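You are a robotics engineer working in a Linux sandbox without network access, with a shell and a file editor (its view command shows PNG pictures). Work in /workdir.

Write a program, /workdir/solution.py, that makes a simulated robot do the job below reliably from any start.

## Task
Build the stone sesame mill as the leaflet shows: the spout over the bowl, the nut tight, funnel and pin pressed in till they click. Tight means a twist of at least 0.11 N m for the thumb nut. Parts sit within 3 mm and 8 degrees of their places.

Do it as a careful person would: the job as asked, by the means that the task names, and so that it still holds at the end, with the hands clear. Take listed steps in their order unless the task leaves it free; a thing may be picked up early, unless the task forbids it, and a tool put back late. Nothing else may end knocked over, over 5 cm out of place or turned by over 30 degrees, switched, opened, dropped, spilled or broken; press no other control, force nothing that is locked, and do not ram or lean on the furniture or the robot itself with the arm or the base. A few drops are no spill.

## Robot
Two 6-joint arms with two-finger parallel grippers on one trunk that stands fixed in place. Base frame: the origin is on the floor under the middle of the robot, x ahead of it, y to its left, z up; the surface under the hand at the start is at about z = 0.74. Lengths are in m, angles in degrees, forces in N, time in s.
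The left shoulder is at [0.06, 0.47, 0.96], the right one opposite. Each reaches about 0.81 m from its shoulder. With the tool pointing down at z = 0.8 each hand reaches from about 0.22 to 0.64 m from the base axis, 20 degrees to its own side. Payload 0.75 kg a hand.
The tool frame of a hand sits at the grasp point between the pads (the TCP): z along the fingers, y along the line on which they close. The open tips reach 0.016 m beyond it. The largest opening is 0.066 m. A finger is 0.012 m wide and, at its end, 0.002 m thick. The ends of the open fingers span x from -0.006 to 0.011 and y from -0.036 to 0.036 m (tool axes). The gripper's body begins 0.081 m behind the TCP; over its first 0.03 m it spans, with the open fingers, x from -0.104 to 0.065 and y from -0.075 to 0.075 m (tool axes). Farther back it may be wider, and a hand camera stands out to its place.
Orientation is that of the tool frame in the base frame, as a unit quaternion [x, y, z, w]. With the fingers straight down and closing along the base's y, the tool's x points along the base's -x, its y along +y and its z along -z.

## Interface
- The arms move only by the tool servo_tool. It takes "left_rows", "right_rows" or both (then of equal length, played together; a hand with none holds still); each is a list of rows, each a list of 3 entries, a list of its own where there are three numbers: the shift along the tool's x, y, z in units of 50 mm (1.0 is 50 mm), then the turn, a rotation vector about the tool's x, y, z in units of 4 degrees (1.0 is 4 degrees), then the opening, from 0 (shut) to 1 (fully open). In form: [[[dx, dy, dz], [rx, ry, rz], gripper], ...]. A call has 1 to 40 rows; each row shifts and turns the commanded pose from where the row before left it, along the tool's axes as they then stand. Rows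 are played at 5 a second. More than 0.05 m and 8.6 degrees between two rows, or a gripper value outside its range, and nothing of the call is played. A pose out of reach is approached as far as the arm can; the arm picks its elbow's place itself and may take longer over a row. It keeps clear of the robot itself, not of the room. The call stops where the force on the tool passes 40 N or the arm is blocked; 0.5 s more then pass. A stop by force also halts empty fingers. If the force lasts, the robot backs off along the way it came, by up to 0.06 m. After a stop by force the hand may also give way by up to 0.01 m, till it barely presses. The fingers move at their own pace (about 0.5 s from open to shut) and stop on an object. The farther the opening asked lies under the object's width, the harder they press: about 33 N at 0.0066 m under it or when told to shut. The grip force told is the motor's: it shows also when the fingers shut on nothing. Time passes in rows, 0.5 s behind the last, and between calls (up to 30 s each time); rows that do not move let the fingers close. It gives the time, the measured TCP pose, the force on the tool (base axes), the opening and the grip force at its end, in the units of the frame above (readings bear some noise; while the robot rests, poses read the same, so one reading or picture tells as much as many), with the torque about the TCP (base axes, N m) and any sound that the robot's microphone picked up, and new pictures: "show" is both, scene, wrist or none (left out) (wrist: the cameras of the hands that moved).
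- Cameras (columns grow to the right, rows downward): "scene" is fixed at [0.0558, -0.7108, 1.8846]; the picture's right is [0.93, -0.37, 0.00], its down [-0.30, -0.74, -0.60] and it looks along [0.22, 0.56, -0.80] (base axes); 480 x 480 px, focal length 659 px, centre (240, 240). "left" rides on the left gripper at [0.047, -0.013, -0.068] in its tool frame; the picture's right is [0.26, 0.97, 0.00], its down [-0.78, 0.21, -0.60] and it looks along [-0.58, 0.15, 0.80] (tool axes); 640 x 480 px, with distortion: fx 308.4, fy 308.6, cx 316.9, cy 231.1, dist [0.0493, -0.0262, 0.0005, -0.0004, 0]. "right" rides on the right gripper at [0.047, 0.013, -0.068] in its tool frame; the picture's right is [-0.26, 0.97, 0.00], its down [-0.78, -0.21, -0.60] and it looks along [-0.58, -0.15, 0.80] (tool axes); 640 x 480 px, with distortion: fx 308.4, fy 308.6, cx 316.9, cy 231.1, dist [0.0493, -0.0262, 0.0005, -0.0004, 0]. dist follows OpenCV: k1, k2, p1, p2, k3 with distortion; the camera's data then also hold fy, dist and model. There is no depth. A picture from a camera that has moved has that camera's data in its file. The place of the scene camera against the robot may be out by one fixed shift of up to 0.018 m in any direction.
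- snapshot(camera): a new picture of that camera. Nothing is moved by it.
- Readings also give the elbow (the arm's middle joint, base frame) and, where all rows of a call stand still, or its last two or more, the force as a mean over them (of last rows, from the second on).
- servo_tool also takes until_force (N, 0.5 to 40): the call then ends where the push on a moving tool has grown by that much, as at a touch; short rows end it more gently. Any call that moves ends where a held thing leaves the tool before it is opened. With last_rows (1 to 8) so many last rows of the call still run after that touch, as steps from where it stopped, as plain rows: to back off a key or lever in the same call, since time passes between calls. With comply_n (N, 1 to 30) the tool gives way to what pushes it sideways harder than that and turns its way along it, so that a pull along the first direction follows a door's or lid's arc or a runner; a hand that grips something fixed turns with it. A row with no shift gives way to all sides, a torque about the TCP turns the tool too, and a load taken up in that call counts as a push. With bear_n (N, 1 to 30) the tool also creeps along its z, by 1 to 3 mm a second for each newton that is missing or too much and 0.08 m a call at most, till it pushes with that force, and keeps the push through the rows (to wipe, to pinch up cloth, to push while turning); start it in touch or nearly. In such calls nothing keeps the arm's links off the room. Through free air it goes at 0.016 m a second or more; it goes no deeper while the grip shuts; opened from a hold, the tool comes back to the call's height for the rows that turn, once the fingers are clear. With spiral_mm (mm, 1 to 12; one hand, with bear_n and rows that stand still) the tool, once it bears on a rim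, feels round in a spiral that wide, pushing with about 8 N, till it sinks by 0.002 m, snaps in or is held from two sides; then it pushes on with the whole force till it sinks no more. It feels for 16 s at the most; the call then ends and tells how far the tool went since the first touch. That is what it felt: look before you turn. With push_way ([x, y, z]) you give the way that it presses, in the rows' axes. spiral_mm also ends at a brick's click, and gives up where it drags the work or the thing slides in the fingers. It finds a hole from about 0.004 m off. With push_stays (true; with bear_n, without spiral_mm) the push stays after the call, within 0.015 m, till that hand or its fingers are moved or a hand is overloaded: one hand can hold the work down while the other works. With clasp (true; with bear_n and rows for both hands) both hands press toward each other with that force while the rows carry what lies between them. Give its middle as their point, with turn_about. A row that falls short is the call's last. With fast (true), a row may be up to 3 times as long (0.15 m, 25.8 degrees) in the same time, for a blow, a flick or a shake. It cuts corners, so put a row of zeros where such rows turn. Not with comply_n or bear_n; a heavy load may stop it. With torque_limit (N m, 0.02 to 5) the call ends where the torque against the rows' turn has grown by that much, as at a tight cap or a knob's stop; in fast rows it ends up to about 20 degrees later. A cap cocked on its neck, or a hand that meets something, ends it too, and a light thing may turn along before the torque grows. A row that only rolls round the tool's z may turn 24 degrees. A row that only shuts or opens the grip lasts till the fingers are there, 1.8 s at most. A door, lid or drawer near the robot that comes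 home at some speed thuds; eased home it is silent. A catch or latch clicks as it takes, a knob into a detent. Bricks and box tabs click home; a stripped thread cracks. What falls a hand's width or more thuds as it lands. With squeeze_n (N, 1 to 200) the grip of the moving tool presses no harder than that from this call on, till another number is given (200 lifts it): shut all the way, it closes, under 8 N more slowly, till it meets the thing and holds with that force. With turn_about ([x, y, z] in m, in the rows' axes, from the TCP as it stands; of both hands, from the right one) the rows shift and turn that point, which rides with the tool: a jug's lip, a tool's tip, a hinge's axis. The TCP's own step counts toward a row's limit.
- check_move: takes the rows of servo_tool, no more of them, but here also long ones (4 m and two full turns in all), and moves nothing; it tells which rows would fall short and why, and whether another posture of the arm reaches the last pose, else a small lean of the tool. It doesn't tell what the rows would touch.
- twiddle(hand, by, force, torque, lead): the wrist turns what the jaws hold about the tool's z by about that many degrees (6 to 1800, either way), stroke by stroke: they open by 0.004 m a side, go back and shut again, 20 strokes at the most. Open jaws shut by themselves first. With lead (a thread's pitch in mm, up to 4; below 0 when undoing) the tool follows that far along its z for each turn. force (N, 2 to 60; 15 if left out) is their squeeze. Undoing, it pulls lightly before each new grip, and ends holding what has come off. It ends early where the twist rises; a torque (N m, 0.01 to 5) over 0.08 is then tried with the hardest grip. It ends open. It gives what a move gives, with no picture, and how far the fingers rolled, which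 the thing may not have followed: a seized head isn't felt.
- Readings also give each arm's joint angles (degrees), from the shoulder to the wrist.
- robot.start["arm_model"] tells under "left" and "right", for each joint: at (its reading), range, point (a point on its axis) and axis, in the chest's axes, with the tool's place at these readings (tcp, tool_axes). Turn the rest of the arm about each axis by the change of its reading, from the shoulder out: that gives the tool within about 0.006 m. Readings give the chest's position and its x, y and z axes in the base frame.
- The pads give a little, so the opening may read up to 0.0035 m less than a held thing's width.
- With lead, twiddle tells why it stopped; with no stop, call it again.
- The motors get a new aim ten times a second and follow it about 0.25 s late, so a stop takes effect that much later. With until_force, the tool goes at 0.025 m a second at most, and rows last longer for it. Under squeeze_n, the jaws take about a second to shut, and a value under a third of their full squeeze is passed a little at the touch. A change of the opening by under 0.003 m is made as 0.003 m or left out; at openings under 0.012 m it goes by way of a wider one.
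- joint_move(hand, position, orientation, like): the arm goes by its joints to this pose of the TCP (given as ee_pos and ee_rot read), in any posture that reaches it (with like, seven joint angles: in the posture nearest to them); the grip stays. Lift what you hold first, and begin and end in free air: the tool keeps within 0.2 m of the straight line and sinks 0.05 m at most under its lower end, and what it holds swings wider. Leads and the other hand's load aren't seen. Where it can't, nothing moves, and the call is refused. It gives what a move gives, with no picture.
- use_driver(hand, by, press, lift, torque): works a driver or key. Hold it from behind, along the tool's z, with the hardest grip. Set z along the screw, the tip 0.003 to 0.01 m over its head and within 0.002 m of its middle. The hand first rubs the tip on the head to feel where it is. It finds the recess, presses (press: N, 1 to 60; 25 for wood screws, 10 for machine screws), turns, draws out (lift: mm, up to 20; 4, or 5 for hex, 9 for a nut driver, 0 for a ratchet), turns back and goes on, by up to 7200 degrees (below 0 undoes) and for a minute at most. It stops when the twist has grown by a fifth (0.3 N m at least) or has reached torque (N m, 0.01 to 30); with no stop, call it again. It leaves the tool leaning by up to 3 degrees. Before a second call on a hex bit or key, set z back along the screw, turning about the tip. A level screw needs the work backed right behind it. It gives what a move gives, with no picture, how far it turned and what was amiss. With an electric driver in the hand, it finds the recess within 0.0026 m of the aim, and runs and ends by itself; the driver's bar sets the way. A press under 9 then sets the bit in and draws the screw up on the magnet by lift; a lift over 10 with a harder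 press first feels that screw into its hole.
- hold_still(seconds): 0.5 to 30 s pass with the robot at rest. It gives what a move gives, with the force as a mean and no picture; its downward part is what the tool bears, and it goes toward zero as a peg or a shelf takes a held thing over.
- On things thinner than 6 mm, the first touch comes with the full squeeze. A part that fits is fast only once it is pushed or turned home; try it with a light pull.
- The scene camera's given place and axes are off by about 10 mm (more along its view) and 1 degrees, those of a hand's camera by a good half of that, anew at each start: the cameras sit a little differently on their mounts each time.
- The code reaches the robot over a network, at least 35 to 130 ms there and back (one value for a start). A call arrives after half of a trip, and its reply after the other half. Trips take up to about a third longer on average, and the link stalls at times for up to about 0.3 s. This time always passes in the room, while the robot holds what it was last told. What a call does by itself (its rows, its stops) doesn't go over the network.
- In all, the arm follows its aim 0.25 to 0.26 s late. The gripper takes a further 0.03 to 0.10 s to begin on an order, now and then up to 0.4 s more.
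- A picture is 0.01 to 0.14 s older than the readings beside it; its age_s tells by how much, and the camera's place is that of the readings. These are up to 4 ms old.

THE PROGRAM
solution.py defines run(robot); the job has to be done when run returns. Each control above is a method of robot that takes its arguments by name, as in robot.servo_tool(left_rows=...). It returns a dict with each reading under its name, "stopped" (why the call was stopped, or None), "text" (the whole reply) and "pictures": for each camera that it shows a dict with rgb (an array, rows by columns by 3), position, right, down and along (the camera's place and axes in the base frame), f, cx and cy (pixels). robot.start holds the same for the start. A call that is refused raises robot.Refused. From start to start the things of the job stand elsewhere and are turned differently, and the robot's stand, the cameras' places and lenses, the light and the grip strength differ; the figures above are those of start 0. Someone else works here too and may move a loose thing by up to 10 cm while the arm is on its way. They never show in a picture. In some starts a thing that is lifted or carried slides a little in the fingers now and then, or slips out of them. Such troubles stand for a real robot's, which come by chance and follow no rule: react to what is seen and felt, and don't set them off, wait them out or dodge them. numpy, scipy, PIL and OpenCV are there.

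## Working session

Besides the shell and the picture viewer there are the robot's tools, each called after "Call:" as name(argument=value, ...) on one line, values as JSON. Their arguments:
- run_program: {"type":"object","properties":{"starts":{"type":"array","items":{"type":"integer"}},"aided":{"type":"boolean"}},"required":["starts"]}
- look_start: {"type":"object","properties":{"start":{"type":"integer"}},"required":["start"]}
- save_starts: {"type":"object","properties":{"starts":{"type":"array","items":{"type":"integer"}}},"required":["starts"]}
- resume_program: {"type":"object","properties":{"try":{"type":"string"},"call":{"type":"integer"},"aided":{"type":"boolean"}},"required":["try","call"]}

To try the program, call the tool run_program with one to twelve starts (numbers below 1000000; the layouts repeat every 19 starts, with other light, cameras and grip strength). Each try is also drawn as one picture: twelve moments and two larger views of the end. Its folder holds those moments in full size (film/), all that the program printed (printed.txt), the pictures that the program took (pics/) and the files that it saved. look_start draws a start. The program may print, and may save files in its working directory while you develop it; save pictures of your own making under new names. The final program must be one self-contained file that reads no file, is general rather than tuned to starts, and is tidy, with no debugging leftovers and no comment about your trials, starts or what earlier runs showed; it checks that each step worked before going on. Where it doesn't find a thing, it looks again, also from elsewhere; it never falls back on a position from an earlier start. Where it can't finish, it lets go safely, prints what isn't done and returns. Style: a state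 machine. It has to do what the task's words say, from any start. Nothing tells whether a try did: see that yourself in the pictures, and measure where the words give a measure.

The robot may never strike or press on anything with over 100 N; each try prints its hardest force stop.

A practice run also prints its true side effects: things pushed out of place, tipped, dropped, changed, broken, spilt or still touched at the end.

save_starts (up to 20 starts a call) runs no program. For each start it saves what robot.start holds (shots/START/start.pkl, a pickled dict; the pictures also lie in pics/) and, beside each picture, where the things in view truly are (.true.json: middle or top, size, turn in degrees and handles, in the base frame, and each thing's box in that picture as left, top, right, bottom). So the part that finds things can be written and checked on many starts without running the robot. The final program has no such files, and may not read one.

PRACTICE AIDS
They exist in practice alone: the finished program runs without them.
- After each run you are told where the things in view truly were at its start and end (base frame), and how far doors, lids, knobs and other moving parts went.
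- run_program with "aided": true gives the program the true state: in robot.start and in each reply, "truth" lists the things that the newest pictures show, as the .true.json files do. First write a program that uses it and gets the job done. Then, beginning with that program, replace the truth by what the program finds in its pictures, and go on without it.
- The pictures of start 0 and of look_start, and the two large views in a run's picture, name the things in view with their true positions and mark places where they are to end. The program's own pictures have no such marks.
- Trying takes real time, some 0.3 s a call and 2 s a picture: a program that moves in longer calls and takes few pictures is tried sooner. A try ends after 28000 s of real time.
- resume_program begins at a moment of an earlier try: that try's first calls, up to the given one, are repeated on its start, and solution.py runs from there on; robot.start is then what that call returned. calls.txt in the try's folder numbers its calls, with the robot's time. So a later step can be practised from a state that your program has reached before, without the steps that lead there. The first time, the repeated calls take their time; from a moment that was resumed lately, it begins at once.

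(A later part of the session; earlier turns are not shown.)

Call:
run_program(starts=[116,117,118,119,120,121,122,123,124,125,126,127])

```text
start 116: the program ran to its end; ended at 1355 s after 726 calls; force stops 0; side effects: none; picture: runs/043_start116/film.png
truly, at the start (base frame, m): mill base middle [0.523, 0.019, 0.826], turned -94.0 degrees; sesame bowl middle [0.388, 0.13, 0.757], turned -83.0 degrees; catch pan middle [0.439, 0.331, 0.756], turned -91.0 degrees; furrowed millstone middle [0.609, 0.409, 0.766], turned -156.0 degrees; runner stone middle [0.566, 0.256, 0.769], turned -91.0 degrees; brass collar middle [0.365, -0.326, 0.754], turned -173.0 degrees; wooden grip middle [0.465, -0.35, 0.771], turned -155.0 degrees; thumb nut middle [0.348, 0.015, 0.748], turned -62.0 degrees; copper funnel middle [0.577, -0.16, 0.76], turned 136.0 degrees; handle pin middle [0.477, -0.297, 0.756], turned -136.0 degrees; millstone board middle [0.491, 0.319, 0.744], turned -91.0 degrees; mill fittings board middle [0.496, -0.274, 0.751], turned -89.0 degrees
truly, at the end (base frame, m): mill base middle [0.523, 0.019, 0.826], turned -94.0 degrees; sesame bowl middle [0.518, -0.056, 0.779], turned -137.0 degrees; catch pan middle [0.524, 0.04, 0.814], turned -95.0 degrees; furrowed millstone middle [0.525, 0.054, 0.838], turned 173.0 degrees; runner stone middle [0.525, 0.054, 0.865], turned -93.0 degrees; brass collar middle [0.525, 0.054, 0.892], turned -63.0 degrees; wooden grip middle [0.523, 0.018, 0.899], turned -169.0 degrees; thumb nut middle [0.525, 0.054, 0.907], turned 5.0 degrees; copper funnel middle [0.527, 0.09, 0.882], turned -19.0 degrees; handle pin middle [0.523, 0.018, 0.888], turned 176.0 degrees; millstone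 board middle [0.491, 0.319, 0.744], turned -91.0 degrees; mill fittings board middle [0.496, -0.274, 0.751], turned -89.0 degrees
Trouble in step PICK (runner stone): the left arm was stopped: stopped in row 7 (left hand): the held thing left the tool; the commanded pose is now the measured one
The mill is built. The thumb nut bore 0.13 N m; funnel and pin clicked.

start 117: the program ran to its end; ended at 1368 s after 729 calls; force stops 0; side effects: none; picture: runs/043_start117/film.png
truly, at the start (base frame, m): mill base middle [0.42, 0.008, 0.826], turned -89.0 degrees; sesame bowl middle [0.26, 0.041, 0.757], turned -34.0 degrees; catch pan middle [0.325, 0.344, 0.756], turned -91.0 degrees; furrowed millstone middle [0.533, 0.381, 0.764], turned -166.0 degrees; runner stone middle [0.491, 0.231, 0.769], turned 93.0 degrees; brass collar middle [0.484, -0.178, 0.754], turned 14.0 degrees; wooden grip middle [0.454, -0.367, 0.771], turned 6.0 degrees; thumb nut middle [0.272, -0.042, 0.748], turned 12.0 degrees; copper funnel middle [0.27, -0.095, 0.752], turned 47.0 degrees; handle pin middle [0.379, -0.287, 0.756], turned -44.0 degrees; mill fittings board middle [0.405, -0.265, 0.751], turned -90.0 degrees; millstone board middle [0.376, 0.332, 0.744], turned -91.0 degrees; sesame mill leaflet middle [0.693, 0.034, 0.873], turned -96.0 degrees
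truly, at the end (base frame, m): mill base middle [0.42, 0.008, 0.826], turned -89.0 degrees; sesame bowl middle [0.423, -0.067, 0.779], turned 95.0 degrees; catch pan middle [0.421, 0.029, 0.814], turned -89.0 degrees; furrowed millstone middle [0.42, 0.043, 0.838], turned 178.0 degrees; runner stone middle [0.42, 0.043, 0.865], turned -88.0 degrees; brass collar middle [0.42, 0.043, 0.892], turned -40.0 degrees; wooden grip middle [0.423, 0.009, 0.899], turned -29.0 degrees; thumb nut middle [0.42, 0.043, 0.907], turned 38.0 degrees; copper funnel middle [0.419, 0.079, 0.882], turned -175.0 degrees; handle pin middle [0.422, 0.008, 0.888], turned -122.0 degrees; millstone board middle [0.376, 0.332, 0.744], turned -91.0 degrees; mill fittings board middle [0.405, -0.265, 0.751], turned -90.0 degrees
Trouble in step CARRY (furrowed stone): the left arm was stopped: stopped in row 7 (left hand): the held thing left the tool; the commanded pose is now the measured one
Trouble in step PICK (runner stone): the left arm was stopped: stopped in row 7 (left hand): the held thing left the tool; the commanded pose is now the measured one
The mill is built. The thumb nut bore 0.20 N m; funnel and pin clicked.

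start 118: the program ran to its end; ended at 1431 s after 771 calls; force stops 1, the hardest at 40 N; side effects: none; picture: runs/043_start118/film.png
truly, at the start (base frame, m): mill base middle [0.454, 0.062, 0.826], turned -99.0 degrees; sesame bowl middle [0.372, -0.397, 0.757], turned -169.0 degrees; catch pan middle [0.385, 0.338, 0.756], turned -8.0 degrees; furrowed millstone middle [0.629, 0.502, 0.764], turned 23.0 degrees; runner stone middle [0.549, 0.312, 0.769], turned -92.0 degrees; brass collar middle [0.324, 0.107, 0.746], turned 102.0 degrees; wooden grip middle [0.432, -0.309, 0.771], turned -22.0 degrees; thumb nut middle [0.336, -0.139, 0.756], turned -48.0 degrees; copper funnel middle [0.361, -0.225, 0.76], turned -111.0 degrees; handle pin middle [0.411, -0.151, 0.756], turned -120.0 degrees; mill fittings board middle [0.449, -0.208, 0.751], turned -92.0 degrees; millstone board middle [0.476, 0.377, 0.744], turned -92.0 degrees
truly, at the end (base frame, m): mill base middle [0.447, 0.069, 0.826], turned -94.0 degrees; sesame bowl middle [0.441, -0.006, 0.779], turned 154.0 degrees; catch pan middle [0.449, 0.09, 0.814], turned -94.0 degrees; furrowed millstone middle [0.45, 0.103, 0.838], turned -4.0 degrees; runner stone middle [0.45, 0.104, 0.865], turned -94.0 degrees; brass collar middle [0.45, 0.104, 0.892], turned -76.0 degrees; wooden grip middle [0.449, 0.069, 0.899], turned -62.0 degrees; thumb nut middle [0.45, 0.103, 0.907], turned 60.0 degrees; copper funnel middle [0.453, 0.14, 0.882], turned 159.0 degrees; handle pin middle [0.448, 0.069, 0.888], turned -149.0 degrees; millstone board middle [0.476, 0.377, 0.744], turned -92.0 degrees; mill fittings board middle [0.449, -0.208, 0.751], turned -92.0 degrees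; blue tea bowl middle [0.423, -0.638, 0.763], turned -90.0 degrees
Trouble in step LOWER (catch pan): the left arm was stopped: stopped in row 7 (left hand): the held thing left the tool; the commanded pose is now the measured one
Trouble in step CARRY (catch pan): the left arm was stopped: stopped in row 5 (left hand): the force on the tool passed its limit at 40 N (the readings are from after the stop); the commanded pose is now the measured one
Trouble in step RECOVER (catch pan): the left arm was stopped: stopped in row 6 (left hand): the held thing left the tool; the commanded pose is now the measured one
Trouble in step LOCATE (catch pan): the catch pan isn't found
The mill is built. The thumb nut bore 0.21 N m; funnel and pin clicked.

start 119: the program ran to its end; ended at 1231 s after 646 calls; force stops 0; side effects: none; picture: runs/043_start119/film.png
truly, at the start (base frame, m): mill base middle [0.499, 0.062, 0.826], turned -113.0 degrees; sesame bowl middle [0.608, -0.211, 0.761], turned -47.0 degrees; catch pan middle [0.398, 0.376, 0.756], turned -77.0 degrees; furrowed millstone middle [0.535, 0.548, 0.764], turned -127.0 degrees; runner stone middle [0.539, 0.333, 0.769], turned -77.0 degrees; brass collar middle [0.315, -0.103, 0.752], turned 95.0 degrees; wooden grip middle [0.43, -0.311, 0.771], turned -170.0 degrees; thumb nut middle [0.425, -0.374, 0.748], turned 68.0 degrees; copper funnel middle [0.296, -0.018, 0.752], turned 118.0 degrees; handle pin middle [0.434, -0.162, 0.756], turned -130.0 degrees; mill fittings board middle [0.455, -0.215, 0.751], turned -90.0 degrees; millstone board middle [0.451, 0.377, 0.744], turned -77.0 degrees
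truly, at the end (base frame, m): mill base middle [0.499, 0.062, 0.826], turned -113.0 degrees; sesame bowl middle [0.47, -0.008, 0.779], turned -29.0 degrees; catch pan middle [0.507, 0.081, 0.814], turned -112.0 degrees; furrowed millstone middle [0.513, 0.095, 0.838], turned -110.0 degrees; runner stone middle [0.512, 0.095, 0.865], turned -112.0 degrees; brass collar middle [0.512, 0.095, 0.892], turned 156.0 degrees; wooden grip middle [0.499, 0.061, 0.899], turned -179.0 degrees; thumb nut middle [0.512, 0.095, 0.907], turned 34.0 degrees; copper funnel middle [0.526, 0.128, 0.882], turned 3.0 degrees; handle pin middle [0.498, 0.061, 0.888], turned 177.0 degrees; millstone board middle [0.452, 0.377, 0.744], turned -77.0 degrees; blue tea bowl middle [0.423, -0.638, 0.763], turned -90.0 degrees; mill fittings board middle [0.455, -0.215, 0.751], turned -90.0 degrees
The mill is built. The thumb nut bore 0.20 N m; funnel and pin clicked.

start 120: the program ran to its end; ended at 2008 s after 1104 calls; force stops 0; side effects: none; picture: runs/043_start120/film.png
truly, at the start (base frame, m): mill base middle [0.505, -0.018, 0.826], turned -14.0 degrees; sesame bowl middle [0.504, -0.425, 0.757], turned -180.0 degrees; catch pan middle [0.43, 0.386, 0.756], turned 173.0 degrees; furrowed millstone middle [0.629, 0.439, 0.763], turned -84.0 degrees; runner stone middle [0.61, 0.264, 0.769], turned 88.0 degrees; brass collar middle [0.387, -0.439, 0.746], turned 104.0 degrees; wooden grip middle [0.472, -0.349, 0.771], turned 24.0 degrees; thumb nut middle [0.348, -0.305, 0.748], turned 76.0 degrees; copper funnel middle [0.612, -0.193, 0.76], turned 105.0 degrees; handle pin middle [0.465, -0.262, 0.756], turned 50.0 degrees; millstone board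 middle [0.513, 0.285, 0.744], turned -91.0 degrees; mill fittings board middle [0.505, -0.265, 0.751], turned -90.0 degrees
truly, at the end (base frame, m): mill base middle [0.505, -0.018, 0.826], turned -14.0 degrees; sesame bowl middle [0.579, -0.035, 0.779], turned -162.0 degrees; catch pan middle [0.484, -0.012, 0.814], turned -14.0 degrees; furrowed millstone middle [0.471, -0.009, 0.838], turned -106.0 degrees; runner stone middle [0.471, -0.01, 0.865], turned -14.0 degrees; brass collar middle [0.471, -0.009, 0.892], turned -104.0 degrees; wooden grip middle [0.506, -0.018, 0.899], turned 151.0 degrees; thumb nut middle [0.471, -0.009, 0.907], turned -64.0 degrees; copper funnel middle [0.436, -0.001, 0.882], turned 92.0 degrees; handle pin middle [0.506, -0.018, 0.888], turned -129.0 degrees; mill fittings board middle [0.505, -0.265, 0.751], turned -90.0 degrees; millstone board middle [0.513, 0.285, 0.744], turned -91.0 degrees
Trouble in step VERIFY (bowl): the bowl isn't in its place
Trouble in step VERIFY (bowl): the bowl isn't in its place
Trouble in step VERIFY (bowl): the bowl isn't in its place
Trouble in step VERIFY (bowl): the bowl isn't in its place
The mill is built. The thumb nut bore 0.19 N m; funnel and pin clicked.

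start 121: the program ran to its end; ended at 1265 s after 685 calls; force stops 0; side effects: none; picture: runs/043_start121/film.png
truly, at the start (base frame, m): mill base middle [0.469, 0.069, 0.826], turned -92.0 degrees; sesame bowl middle [0.363, -0.228, 0.765], turned -82.0 degrees; catch pan middle [0.365, 0.318, 0.756], turned -88.0 degrees; furrowed millstone middle [0.562, 0.469, 0.766], turned -177.0 degrees; runner stone middle [0.55, 0.3, 0.769], turned -89.0 degrees; brass collar middle [0.53, -0.343, 0.752], turned 94.0 degrees; wooden grip middle [0.507, -0.297, 0.771], turned -89.0 degrees; thumb nut middle [0.398, -0.348, 0.753], turned 5.0 degrees; copper funnel middle [0.483, -0.379, 0.752], turned 119.0 degrees; handle pin middle [0.47, -0.198, 0.756], turned 73.0 degrees; millstone board middle [0.472, 0.36, 0.744], turned -89.0 degrees; mill fittings board middle [0.475, -0.215, 0.751], turned -89.0 degrees
truly, at the end (base frame, m): mill base middle [0.469, 0.069, 0.826], turned -92.0 degrees; sesame bowl middle [0.467, -0.007, 0.779], turned -135.0 degrees; catch pan middle [0.47, 0.09, 0.814], turned -92.0 degrees; furrowed millstone middle [0.47, 0.104, 0.838], turned 88.0 degrees; runner stone middle [0.469, 0.104, 0.865], turned -93.0 degrees; brass collar middle [0.469, 0.104, 0.892], turned -149.0 degrees; wooden grip middle [0.468, 0.067, 0.899], turned -94.0 degrees; thumb nut middle [0.47, 0.104, 0.907], turned 153.0 degrees; copper funnel middle [0.471, 0.14, 0.882], turned 46.0 degrees; handle pin middle [0.468, 0.068, 0.888], turned -152.0 degrees; millstone board middle [0.472, 0.36, 0.744], turned -89.0 degrees; mill fittings board middle [0.475, -0.215, 0.751], turned -89.0 degrees
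The mill is built. The thumb nut bore 0.18 N m; funnel and pin clicked.

start 122: the program ran to its end; ended at 1417 s after 767 calls; force stops 0; side effects: none; picture: runs/043_start122/film.png
truly, at the start (base frame, m): mill base middle [0.462, -0.03, 0.826], turned 167.0 degrees; sesame bowl middle [0.346, -0.261, 0.765], turned -137.0 degrees; catch pan middle [0.376, 0.28, 0.756], turned -82.0 degrees; furrowed millstone middle [0.531, 0.411, 0.766], turned -68.0 degrees; runner stone middle [0.513, 0.226, 0.769], turned -82.0 degrees; brass collar middle [0.53, -0.258, 0.754], turned 71.0 degrees; wooden grip middle [0.506, -0.385, 0.771], turned 80.0 degrees; thumb nut middle [0.38, -0.353, 0.756], turned -74.0 degrees; copper funnel middle [0.344, -0.424, 0.76], turned -30.0 degrees; handle pin middle [0.46, -0.366, 0.756], turned 11.0 degrees; mill fittings board middle [0.456, -0.319, 0.751], turned -83.0 degrees; millstone board middle [0.429, 0.276, 0.744], turned -82.0 degrees; sesame mill leaflet middle [0.752, 0.017, 0.873], turned -88.0 degrees
truly, at the end (base frame, m): mill base middle [0.462, -0.03, 0.826], turned 167.0 degrees; sesame bowl middle [0.39, -0.014, 0.779], turned -47.0 degrees; catch pan middle [0.483, -0.035, 0.814], turned 167.0 degrees; furrowed millstone middle [0.496, -0.038, 0.838], turned -106.0 degrees; runner stone middle [0.496, -0.038, 0.865], turned 170.0 degrees; brass collar middle [0.496, -0.037, 0.892], turned 152.0 degrees; wooden grip middle [0.461, -0.031, 0.899], turned 68.0 degrees; thumb nut middle [0.496, -0.038, 0.907], turned 35.0 degrees; copper funnel middle [0.531, -0.044, 0.882], turned 94.0 degrees; handle pin middle [0.461, -0.032, 0.888], turned -177.0 degrees; millstone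 board middle [0.429, 0.276, 0.744], turned -82.0 degrees; mill fittings board middle [0.456, -0.319, 0.751], turned -83.0 degrees
The mill is built. The thumb nut bore 0.21 N m; funnel and pin clicked.

start 123: the program ran to its end; ended at 1408 s after 733 calls; force stops 0; side effects: none; picture: runs/043_start123/film.png
truly, at the start (base frame, m): mill base middle [0.453, 0.017, 0.826], turned -83.0 degrees; sesame bowl middle [0.292, -0.456, 0.757], turned -136.0 degrees; catch pan middle [0.347, 0.329, 0.756], turned -93.0 degrees; furrowed millstone middle [0.542, 0.427, 0.766], turned 142.0 degrees; runner stone middle [0.472, 0.249, 0.769], turned -93.0 degrees; brass collar middle [0.35, -0.351, 0.754], turned 80.0 degrees; wooden grip middle [0.399, -0.327, 0.771], turned 13.0 degrees; thumb nut middle [0.296, -0.355, 0.756], turned 123.0 degrees; copper funnel middle [0.517, -0.158, 0.76], turned -93.0 degrees; handle pin middle [0.389, -0.247, 0.756], turned 90.0 degrees; mill fittings board middle [0.405, -0.265, 0.751], turned -90.0 degrees; millstone board middle [0.399, 0.315, 0.744], turned -93.0 degrees; sesame mill leaflet middle [0.716, -0.045, 0.873], turned -94.0 degrees
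truly, at the end (base frame, m): mill base middle [0.453, 0.017, 0.826], turned -83.0 degrees; sesame bowl middle [0.461, -0.058, 0.779], turned 141.0 degrees; catch pan middle [0.451, 0.038, 0.814], turned -83.0 degrees; furrowed millstone middle [0.449, 0.052, 0.838], turned 93.0 degrees; runner stone middle [0.449, 0.053, 0.865], turned -89.0 degrees; brass collar middle [0.449, 0.053, 0.892], turned -179.0 degrees; wooden grip middle [0.453, 0.019, 0.9], turned -21.0 degrees; thumb nut middle [0.449, 0.052, 0.907], turned 74.0 degrees; copper funnel middle [0.448, 0.089, 0.882], turned 178.0 degrees; handle pin middle [0.452, 0.018, 0.889], turned -79.0 degrees; millstone board middle [0.399, 0.315, 0.744], turned -93.0 degrees; mill fittings board middle [0.405, -0.265, 0.751], turned -90.0 degrees; blue tea bowl middle [0.373, -0.688, 0.763], turned -90.0 degrees
The mill is built. The thumb nut bore 0.21 N m; funnel and pin clicked.

start 124: the program ran to its end; ended at 1454 s after 729 calls; force stops 0; side effects: none; picture: runs/043_start124/film.png
truly, at the start (base frame, m): mill base middle [0.404, 0.015, 0.826], turned 175.0 degrees; sesame bowl middle [0.318, 0.157, 0.757], turned 61.0 degrees; catch pan middle [0.326, 0.379, 0.756], turned -82.0 degrees; furrowed millstone middle [0.471, 0.5, 0.766], turned 122.0 degrees; runner stone middle [0.498, 0.311, 0.769], turned -82.0 degrees; brass collar middle [0.484, -0.232, 0.754], turned -165.0 degrees; wooden grip middle [0.39, -0.293, 0.771], turned 26.0 degrees; thumb nut middle [0.277, -0.355, 0.751], turned -108.0 degrees; copper funnel middle [0.491, -0.312, 0.76], turned 53.0 degrees; handle pin middle [0.367, -0.256, 0.756], turned -4.0 degrees; mill fittings board middle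 [0.394, -0.217, 0.751], turned -89.0 degrees; millstone board middle [0.414, 0.362, 0.744], turned -82.0 degrees; sesame mill leaflet middle [0.72, 0.024, 0.873], turned -87.0 degrees
truly, at the end (base frame, m): mill base middle [0.339, 0.001, 0.826], turned 174.0 degrees; sesame bowl middle [0.263, 0.009, 0.779], turned 126.0 degrees; catch pan middle [0.36, -0.001, 0.814], turned 175.0 degrees; furrowed millstone middle [0.374, -0.002, 0.838], turned -8.0 degrees; runner stone middle [0.374, -0.002, 0.865], turned 176.0 degrees; brass collar middle [0.374, -0.002, 0.892], turned -41.0 degrees; wooden grip middle [0.338, 0.001, 0.899], turned 24.0 degrees; thumb nut middle [0.374, -0.002, 0.907], turned 21.0 degrees; copper funnel middle [0.41, -0.005, 0.882], turned 80.0 degrees; millstone board middle [0.414, 0.362, 0.744], turned -82.0 degrees; mill fittings board middle [0.394, -0.217, 0.751], turned -89.0 degrees
Trouble in step SURVEY (table): the base isn't where it was
The mill is built. The thumb nut bore 0.18 N m; funnel and pin clicked.

start 125: the program ran to its end; ended at 1164 s after 610 calls; force stops 0; side effects: none; picture: runs/043_start125/film.png
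truly, at the start (base frame, m): mill base middle [0.426, -0.007, 0.826], turned -164.0 degrees; sesame bowl middle [0.337, -0.176, 0.765], turned 47.0 degrees; catch pan middle [0.393, 0.29, 0.756], turned 104.0 degrees; furrowed millstone middle [0.579, 0.32, 0.766], turned -100.0 degrees; runner stone middle [0.542, 0.199, 0.769], turned -96.0 degrees; brass collar middle [0.559, -0.18, 0.754], turned 95.0 degrees; wooden grip middle [0.485, -0.347, 0.771], turned -90.0 degrees; thumb nut middle [0.337, -0.306, 0.756], turned 6.0 degrees; copper funnel middle [0.559, -0.376, 0.76], turned 131.0 degrees; handle pin middle [0.418, -0.224, 0.756], turned 172.0 degrees; millstone board middle [0.473, 0.269, 0.744], turned -96.0 degrees; mill fittings board middle [0.455, -0.265, 0.751], turned -90.0 degrees
truly, at the end (base frame, m): mill base middle [0.426, -0.008, 0.826], turned -164.0 degrees; sesame bowl middle [0.353, -0.028, 0.779], turned 52.0 degrees; catch pan middle [0.446, -0.002, 0.814], turned -164.0 degrees; furrowed millstone middle [0.46, 0.002, 0.838], turned -163.0 degrees; runner stone middle [0.46, 0.003, 0.865], turned -164.0 degrees; brass collar middle [0.46, 0.003, 0.892], turned 83.0 degrees; wooden grip middle [0.425, -0.008, 0.899], turned -110.0 degrees; thumb nut middle [0.46, 0.002, 0.907], turned 130.0 degrees; copper funnel middle [0.494, 0.013, 0.882], turned 116.0 degrees; handle pin middle [0.425, -0.007, 0.888], turned -171.0 degrees; millstone board middle [0.473, 0.269, 0.744], turned -96.0 degrees; mill fittings board middle [0.454, -0.265, 0.751], turned -90.0 degrees; blue tea bowl middle [0.423, -0.688, 0.763], turned -90.0 degrees
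The mill is built. The thumb nut bore 0.20 N m; funnel and pin clicked.

start 126: the program ran to its end; ended at 1305 s after 690 calls; force stops 0; side effects: none; picture: runs/043_start126/film.png
truly, at the start (base frame, m): mill base middle [0.477, 0.052, 0.826], turned -89.0 degrees; sesame bowl middle [0.324, 0.019, 0.757], turned -104.0 degrees; catch pan middle [0.4, 0.365, 0.756], turned -100.0 degrees; furrowed millstone middle [0.586, 0.396, 0.766], turned -45.0 degrees; runner stone middle [0.514, 0.271, 0.769], turned -100.0 degrees; brass collar middle [0.358, -0.391, 0.746], turned -106.0 degrees; wooden grip middle [0.456, -0.288, 0.771], turned 35.0 degrees; thumb nut middle [0.299, -0.094, 0.748], turned -122.0 degrees; copper funnel middle [0.607, -0.231, 0.756], turned -96.0 degrees; handle pin middle [0.418, -0.154, 0.756], turned 119.0 degrees; millstone board middle [0.45, 0.345, 0.744], turned -100.0 degrees; mill fittings board middle [0.455, -0.215, 0.751], turned -90.0 degrees
truly, at the end (base frame, m): mill base middle [0.477, 0.052, 0.826], turned -89.0 degrees; sesame bowl middle [0.481, -0.023, 0.779], turned -67.0 degrees; catch pan middle [0.477, 0.073, 0.814], turned -89.0 degrees; furrowed millstone middle [0.476, 0.087, 0.838], turned -88.0 degrees; runner stone middle [0.476, 0.088, 0.865], turned -88.0 degrees; brass collar middle [0.476, 0.088, 0.892], turned 43.0 degrees; wooden grip middle [0.478, 0.052, 0.899], turned 19.0 degrees; thumb nut middle [0.476, 0.087, 0.907], turned -175.0 degrees; copper funnel middle [0.475, 0.124, 0.882], turned -154.0 degrees; handle pin middle [0.478, 0.052, 0.888], turned -146.0 degrees; millstone board middle [0.45, 0.345, 0.744], turned -100.0 degrees; mill fittings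 board middle [0.455, -0.215, 0.751], turned -90.0 degrees
The mill is built. The thumb nut bore 0.18 N m; funnel and pin clicked.

start 127: the program ran to its end; ended at 1234 s after 655 calls; force stops 0; side effects: none; picture: runs/043_start127/film.png
truly, at the start (base frame, m): mill base middle [0.498, 0.057, 0.826], turned -86.0 degrees; sesame bowl middle [0.385, -0.387, 0.757], turned -101.0 degrees; catch pan middle [0.453, 0.376, 0.756], turned -95.0 degrees; furrowed millstone middle [0.645, 0.425, 0.766], turned 119.0 degrees; runner stone middle [0.574, 0.291, 0.769], turned -95.0 degrees; brass collar middle [0.544, -0.096, 0.754], turned 79.0 degrees; wooden grip middle [0.494, -0.294, 0.771], turned -158.0 degrees; thumb nut middle [0.478, -0.406, 0.748], turned 147.0 degrees; copper funnel middle [0.426, -0.238, 0.76], turned -156.0 degrees; handle pin middle [0.494, -0.181, 0.756], turned -57.0 degrees; mill fittings board middle [0.505, -0.215, 0.751], turned -90.0 degrees; millstone board middle [0.504, 0.36, 0.744], turned -95.0 degrees
truly, at the end (base frame, m): mill base middle [0.498, 0.057, 0.826], turned -86.0 degrees; sesame bowl middle [0.504, -0.018, 0.779], turned -22.0 degrees; catch pan middle [0.497, 0.078, 0.814], turned -86.0 degrees; furrowed millstone middle [0.495, 0.092, 0.838], turned 97.0 degrees; runner stone middle [0.496, 0.092, 0.865], turned -86.0 degrees; brass collar middle [0.495, 0.092, 0.892], turned 54.0 degrees; wooden grip middle [0.499, 0.057, 0.899], turned -163.0 degrees; thumb nut middle [0.495, 0.092, 0.907], turned 134.0 degrees; copper funnel middle [0.493, 0.128, 0.882], turned 3.0 degrees; handle pin middle [0.498, 0.057, 0.888], turned 172.0 degrees; millstone board middle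 [0.504, 0.36, 0.744], turned -95.0 degrees; blue tea bowl middle [0.473, -0.638, 0.763], turned -90.0 degrees; mill fittings board middle [0.505, -0.215, 0.751], turned -90.0 degrees
The mill is built. The thumb nut bore 0.18 N m; funnel and pin clicked.
```

View /workdir/runs/043_start123/film.png

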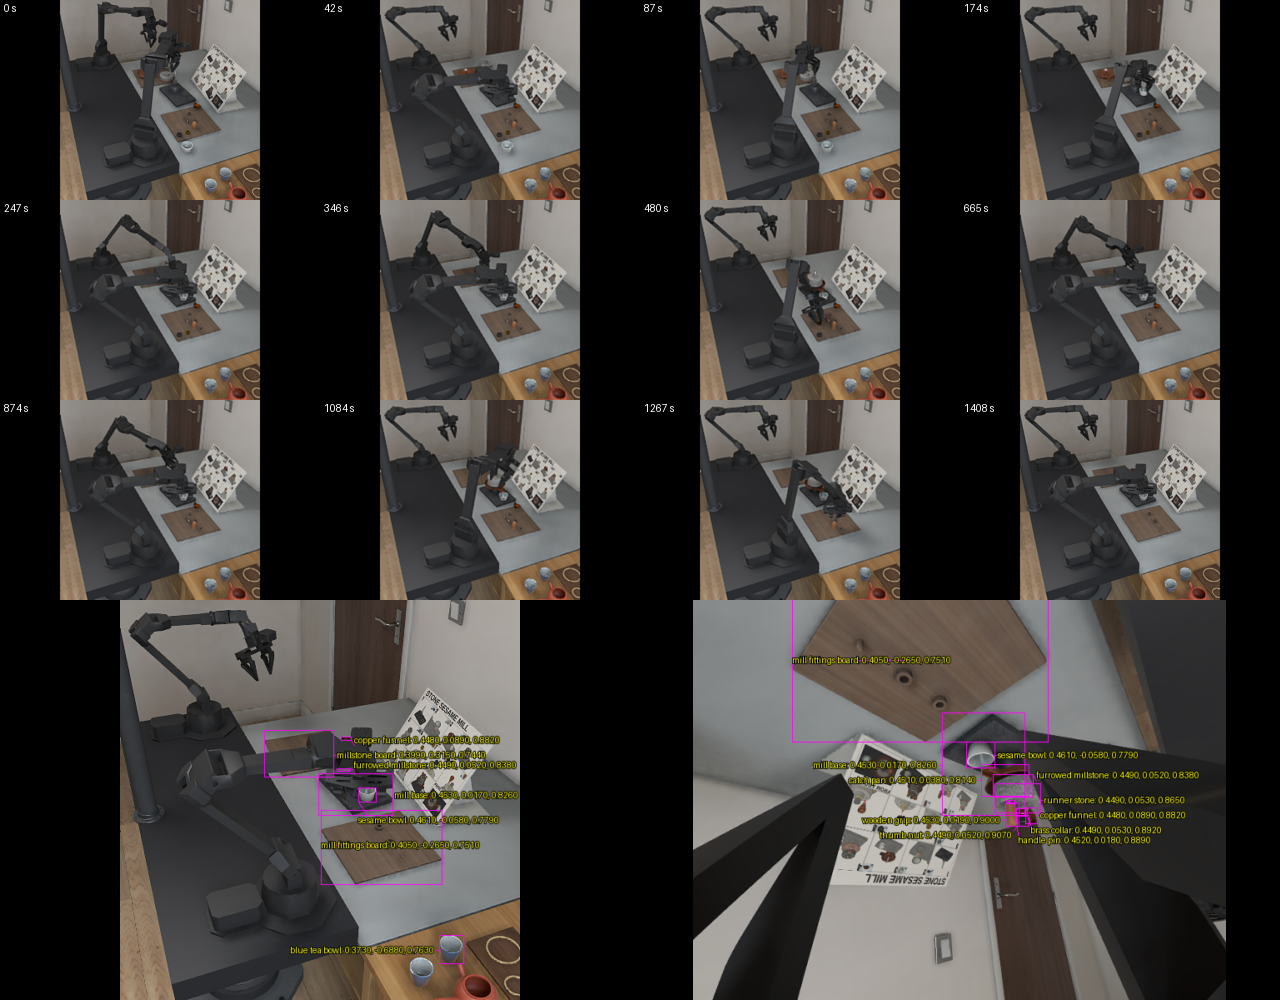

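```bash
cd /workdir; cp solution.py w/final_v1.py; cp -r src w/src_bak13; ls runs/043_start123 runs/043_start123/film; ls runs/043_start123/pics | tail -30; cat w/pm.py; grep -h -A3 'TRUTH base' runs/042_start104/log.txt | tail -12 | cut -c1-400
```

```text
runs/043_start123:
calls.txt
film
film.png
pics
printed.txt
solution.py

runs/043_start123/film:
00_0s.png
01_42s.png
02_87s.png
03_174s.png
04_247s.png
05_346s.png
06_480s.png
07_665s.png
08_874s.png
09_1084s.png
10_1267s.png
11_1408s.png
709_right.json
709_right.png
712_right.json
712_right.png
714_right.json
714_right.png
715_left.json
715_left.png
726_right.json
726_right.png
734_right.json
734_right.png
742_right.json
742_right.png
750_right.json
750_right.png
756_right.json
756_right.png
764_right.json
764_right.png
774_right.json
774_right.png
776_right.json
776_right.png
779_left.json
779_left.png
787_left.json
787_left.png
789_left.json
789_left.png
from PIL import Image
import glob,sys
r,lo,hi=sys.argv[1],int(sys.argv[2]),int(sys.argv[3])
fs=[f for f in sorted(glob.glob(f'runs/{r}/pics/*.png')) if lo<=int(f.split('/')[-1].split('_')[0])<=hi]
print([f.split('/')[-1][:-4] for f in fs]); C=3 if len(fs)<=6 else 4; w,h=(640,480) if C==3 else (480,360)
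W=Image.new('RGB',(w*C,h*((len(fs)+C-1)//C)))
for k,f in enumerate(fs): W.paste(Image.open(f).resize((w,h)),(k%C*w,k//C*h))
W.save('w/t0.png')
LOCATE handle pin n 769 t 2030
--
   TRUTH base [0.453, 0.017, 0.826] -83.0 0 | runner stone [ -0.   0. 125.] yaw 1 tilt 0 | handle pin [ 34.   1. 148.] yaw 13 tilt 3
   turned by 1.4
CHOOSE handle pin n 812 t 2120
LOCATE wooden grip n 812 t 2120
--
   TRUTH base [0.453, 0.017, 0.826] -83.0 0 | runner stone [ -0.   0. 125.] yaw 1 tilt 0 | wooden grip [ 34.   2. 159.] yaw 70 tilt 2
   turned by 2.9
CHOOSE wooden grip n 855 t 2199
FINISH  n 855 t 2199
   TRUTH base [0.453, 0.017, 0.826] -83.0 0 | sesame bowl [112.  -0.  39.] yaw -143 tilt 0 | catch pan [14.  1. 74.] yaw 0 tilt 0 | furrowed millstone [-0.  0. 98.] yaw 179 tilt 0 | runner stone [ -0.   0. 125.] yaw 1 tilt 0 | brass collar [ -0.   0. 152.] yaw -119 tilt 0 | wooden grip [ 34.   2. 159.] yaw 70 tilt 2 | thumb nut [ -0.   0. 167.] yaw 162 tilt 0 | copper funnel [-37.  -0. 142.] yaw 1
```

```bash
cd /workdir; python w/pm.py 043_start123 726 800; for d in runs/035_start* runs/036_start* runs/042_start*; do echo -n "$d "; tail -1 $d/log.txt | grep -oE '\| (runner stone|wooden grip|handle pin|copper funnel|sesame bowl) \[[^]]*\] yaw -?[0-9]+ tilt [0-9]+' | sed -E 's/ +/ /g; s/sesame |copper |wooden |handle | stone//' | tr '\n' ' '; echo; done
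```

```text
['726_right', '734_right', '742_right', '750_right', '756_right', '764_right', '774_right', '776_right', '779_left', '787_left', '789_left']
runs/035_start72 | bowl [109. -1. 39.] yaw 87 tilt 0 | runner [ -1. -0. 125.] yaw 1 tilt 0 | grip [ 35. 1. 159.] yaw -81 tilt 1 | funnel [-37. -1. 142.] yaw -77 tilt 0 | pin [ 35. 1. 148.] yaw -77 tilt 1 
runs/035_start76 | bowl [111. 0. 39.] yaw -27 tilt 0 | runner [ -0. -0. 125.] yaw 0 tilt 0 | grip [ 35. -1. 159.] yaw 60 tilt 1 | funnel [-36. -1. 142.] yaw -38 tilt 0 | pin [ 36. -1. 148.] yaw -57 tilt 1 
runs/035_start82 | bowl [111. -2. 39.] yaw -139 tilt 0 | runner [ 0. -0. 125.] yaw -1 tilt 0 | grip [ 36. -2. 159.] yaw -49 tilt 1 | funnel [-36. 1. 142.] yaw 103 tilt 0 | pin [ 35. -2. 148.] yaw -113 tilt 1 
runs/035_start83 | bowl [111. -0. 39.] yaw 136 tilt 0 | runner [ 0. -1. 125.] yaw 0 tilt 0 | grip [ 35. 0. 159.] yaw -4 tilt 1 | funnel [-36. -1. 142.] yaw 146 tilt 0 | pin [ 35. 0. 148.] yaw -58 tilt 1 
runs/035_start84 | bowl [111. 0. 39.] yaw -103 tilt 0 | runner [ 0. -1. 125.] yaw 1 tilt 0 | grip [ 35. -1. 160.] yaw -112 tilt 4 | funnel [-36. -1. 142.] yaw -75 tilt 0 | pin [ 35. -1. 149.] yaw 23 tilt 4 
runs/035_start85 | bowl [110. -2. 39.] yaw -152 tilt 0 | runner [ -0. 0. 125.] yaw 1 tilt 0 | grip [ 34. 2. 159.] yaw 73 tilt 1 | funnel [-37. -0. 142.] yaw -88 tilt 0 | pin [ 35. 1. 148.] yaw 14 tilt 1 
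runs/035_start86 | bowl [109. -1. 39.] yaw -46 tilt 0 | runner [ -0. -0. 125.] yaw -1 tilt 0 | grip [ 35. -2. 159.] yaw 168 tilt 2 | funnel [-36. -0. 142.] yaw -93 tilt 0 | pin [ 35. -1. 148.] yaw 19 tilt 2 
runs/035_start87 | bowl [110. -1. 39.] yaw -140 tilt 0 | runner [ 1. -1. 125.] yaw 1 tilt 0 | grip [ 35. -1. 159.] yaw 61 tilt 2 | funnel [-36. -1. 142.] yaw -75 tilt 0 | pin [ 35. 0. 148.] yaw -7 tilt 2 
runs/035_start88 | bowl [111. -0. 39.] yaw 64 tilt 0 | runner [ -0. -0. 125.] yaw 0 tilt 0 | grip [ 36. -0. 159.] yaw 111 tilt 0 | funnel [-36. -1. 142.] yaw -71 tilt 0 | pin [ 36. -0. 148.] yaw -58 tilt 0 
runs/035_start89 | bowl [111. -0. 39.] yaw -49 tilt 0 | runner [ -0. 0. 125.] yaw -2 tilt 0 | grip [ 36. -1. 159.] yaw -70 tilt 0 | funnel [-36. 2. 142.] yaw -80 tilt 0 | pin [ 36. -1. 148.] yaw -103 tilt 0 
runs/035_start90 | bowl [111. 1. 39.] yaw -84 tilt 0 | runner [ 0. -1. 125.] yaw 1 tilt 0 | grip [ 35. -0. 159.] yaw 175 tilt 1 | funnel [-36. -1. 142.] yaw 166 tilt 0 | pin [ 35. 1. 148.] yaw 1 tilt 1 
runs/035_start91 | bowl [110. -0. 39.] yaw -102 tilt 0 | runner [ -1. -0. 125.] yaw -1 tilt 0 | grip [ 34. 2. 160.] yaw -79 tilt 5 | funnel [-37. 0. 142.] yaw -83 tilt 0 | pin [ 34. 1. 149.] yaw -79 tilt 5 
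runs/036_start100 | bowl [110. 0. 39.] yaw 84 tilt 0 | runner [ 0. -1. 125.] yaw 1 tilt 0 | grip [ 36. 0. 159.] yaw -111 tilt 0 | funnel [-36. -1. 142.] yaw 113 tilt 0 | pin [ 36. 0. 148.] yaw -72 tilt 0 
runs/036_start101 | bowl [110. 0. 39.] yaw -156 tilt 0 | runner [ 69. 299. 29.] yaw 102 tilt 0 | grip [ 83. -329. 31.] yaw 38 tilt 0 | funnel [ 181. -144. 20.] yaw 119 tilt 71 | pin [ 55. -246. 16.] yaw 64 tilt 96 
runs/036_start102 | bowl [111. -0. 39.] yaw 104 tilt 0 | runner [ 0. -1. 125.] yaw 1 tilt 0 | grip [ 36. 0. 159.] yaw -5 tilt 1 | funnel [-36. -1. 142.] yaw 138 tilt 0 | pin [ 36. -1. 148.] yaw -59 tilt 1 
runs/036_start103 | bowl [110. -1. 39.] yaw -94 tilt 0 | runner [ 0. -1. 125.] yaw 0 tilt 0 | funnel [-36. -1. 142.] yaw -77 tilt 0 | pin [ 36. -1. 148.] yaw 25 tilt 1 | grip [ 35. -1. 159.] yaw -106 tilt 1 
runs/036_start92 | bowl [110. 0. 39.] yaw 61 tilt 0 | runner [ -1. 0. 125.] yaw 0 tilt 0 | grip [ 35. 1. 159.] yaw -39 tilt 1 | funnel [-37. 1. 142.] yaw 55 tilt 0 | pin [ 35. -0. 148.] yaw -71 tilt 1 
runs/036_start93 | bowl [110. 0. 39.] yaw 72 tilt 0 | runner [ 0. -1. 125.] yaw 1 tilt 0 | grip [ 35. 0. 159.] yaw -80 tilt 1 | funnel [-36. -1. 142.] yaw -75 tilt 0 | pin [ 36. 0. 148.] yaw -12 tilt 1 
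runs/036_start94 | bowl [110. -1. 39.] yaw -74 tilt 0 | runner [ -0. 0. 125.] yaw 2 tilt 0 | grip [ 35. 2. 159.] yaw -3 tilt 2 | funnel [-35. -2. 142.] yaw -74 tilt 0 | pin [ 35. 1. 148.] yaw -44 tilt 2 
runs/036_start95 | bowl [111. 0. 39.] yaw -69 tilt 0 | runner [ 1. -0. 125.] yaw 0 tilt 0 | grip [ 36. -2. 159.] yaw 59 tilt 2 | funnel [-35. -1. 142.] yaw -46 tilt 0 | pin [ 36. -1. 148.] yaw -49 tilt 2 
runs/036_start96 | bowl [110. -1. 39.] yaw 112 tilt 0 | runner [ -0. -1. 125.] yaw 1 tilt 0 | grip [ 36. 1. 159.] yaw 102 tilt 1 | funnel [-35. -1. 142.] yaw -74 tilt 0 | pin [ 36. 0. 148.] yaw 20 tilt 1 
runs/036_start97 | bowl [111. 0. 39.] yaw -18 tilt 0 | runner [ -0. 1. 125.] yaw 0 tilt 0 | grip [ 35. 1. 159.] yaw -76 tilt 2 | funnel [-36. 1. 142.] yaw 99 tilt 0 | pin [ 36. 1. 148.] yaw -81 tilt 2 
runs/036_start98 | bowl [110. 1. 39.] yaw -104 tilt 0 | runner [ 0. 1. 125.] yaw -1 tilt 0 | grip [411. 27. 31.] yaw 95 tilt 0 | funnel [ 136. -152. 12.] yaw 136 tilt 71 | pin [332. -49. 16.] yaw -31 tilt 96 
runs/036_start99 | bowl [ 141. -162. 17.] yaw -146 tilt 0 | runner [-197. 3. 29.] yaw 6 tilt 0 | grip [435. -27. 31.] yaw 76 tilt 0 | funnel [ 361. -109. 20.] yaw -13 tilt 71 | pin [281. -69. 16.] yaw -22 tilt 96 
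runs/042_start104 | bowl [112. -0. 39.] yaw -143 tilt 0 | runner [ -0. 0. 125.] yaw 1 tilt 0 | grip [ 34. 2. 159.] yaw 70 tilt 2 | funnel [-37. -0. 142.] yaw 179 tilt 0 | pin [ 35. 1. 148.] yaw 13 tilt 2 
runs/042_start105 | bowl [110. -1. 39.] yaw -112 tilt 0 | runner [ -0. -0. 125.] yaw 1 tilt 0 | grip [ 35. -1. 159.] yaw 171 tilt 2 | funnel [-36. -0. 142.] yaw -87 tilt 0 | pin [ 36. 0. 148.] yaw 21 tilt 2 
runs/042_start106 | bowl [110. 0. 39.] yaw -145 tilt 0 | runner [ -0. -0. 125.] yaw 1 tilt 0 | grip [ 35. 0. 159.] yaw 56 tilt 1 | funnel [-36. -1. 142.] yaw -81 tilt 0 | pin [ 36. -0. 148.] yaw -7 tilt 1 
runs/042_start107 | bowl [110. -0. 39.] yaw 42 tilt 0 | runner [ -1. -0. 125.] yaw 0 tilt 0 | grip [ 35. 0. 159.] yaw 105 tilt 0 | funnel [-37. 0. 142.] yaw -71 tilt 0 | pin [ 35. 0. 148.] yaw -59 tilt 0 
runs/042_start108 | bowl [110. -0. 39.] yaw -36 tilt 0 | runner [ -0. -1. 125.] yaw 1 tilt 0 | grip [ 35. -0. 159.] yaw -75 tilt 0 | funnel [-36. -1. 142.] yaw 76 tilt 0 | pin [ 36. -0. 148.] yaw -102 tilt 0 
runs/042_start109 | bowl [109. 1. 39.] yaw -121 tilt 0 | runner [ 0. -1. 125.] yaw -1 tilt 0 | grip [ 37. -0. 159.] yaw 153 tilt 2 | funnel [-35. 1. 142.] yaw 162 tilt 0 | pin [ 37. -0. 148.] yaw -4 tilt 2 
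runs/042_start110 | bowl [110. 0. 39.] yaw 36 tilt 0 | runner [ 0. -1. 125.] yaw 0 tilt 0 | grip [ 35. 1. 159.] yaw -50 tilt 2 | funnel [-36. -0. 142.] yaw -75 tilt 0 | pin [ 35. 1. 148.] yaw -68 tilt 2 
runs/042_start111 | bowl [112. -1. 39.] yaw 62 tilt 0 | runner [ 0. -1. 125.] yaw 0 tilt 0 | grip [ 35. -0. 159.] yaw -6 tilt 0 | funnel [-36. -0. 142.] yaw 61 tilt 0 | pin [ 36. 0. 148.] yaw -113 tilt 0 
runs/042_start112 | bowl [109. 1. 39.] yaw 105 tilt 0 | runner [ 0. 0. 125.] yaw 3 tilt 0 | grip [ 35. 1. 159.] yaw -67 tilt 1 | funnel [-36. -3. 142.] yaw -67 tilt 0 | pin [ 36. 2. 148.] yaw -9 tilt 1 
runs/042_start113 | bowl [109. -0. 39.] yaw -52 tilt 0 | runner [ -0. 0. 125.] yaw 0 tilt 0 | grip [ 36. 1. 159.] yaw -4 tilt 0 | funnel [-36. 0. 142.] yaw -74 tilt 0 | pin [ 36. -0. 148.] yaw -41 tilt 0 
runs/042_start114 | bowl [110. -0. 39.] yaw -74 tilt 0 | runner [ -0. -1. 125.] yaw 0 tilt 0 | grip [ 36. 0. 159.] yaw 58 tilt 1 | funnel [-35. -0. 142.] yaw -37 tilt 0 | pin [ 36. 0. 148.] yaw 154 tilt 1 
runs/042_start115 | bowl [110. -1. 39.] yaw -105 tilt 0 | runner [ -0. -1. 125.] yaw 1 tilt 0 | grip [ 36. 0. 159.] yaw 102 tilt 2 | funnel [-36. -1. 142.] yaw -87 tilt 0 | pin [ 36. 0. 148.] yaw -21 tilt 2 
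```

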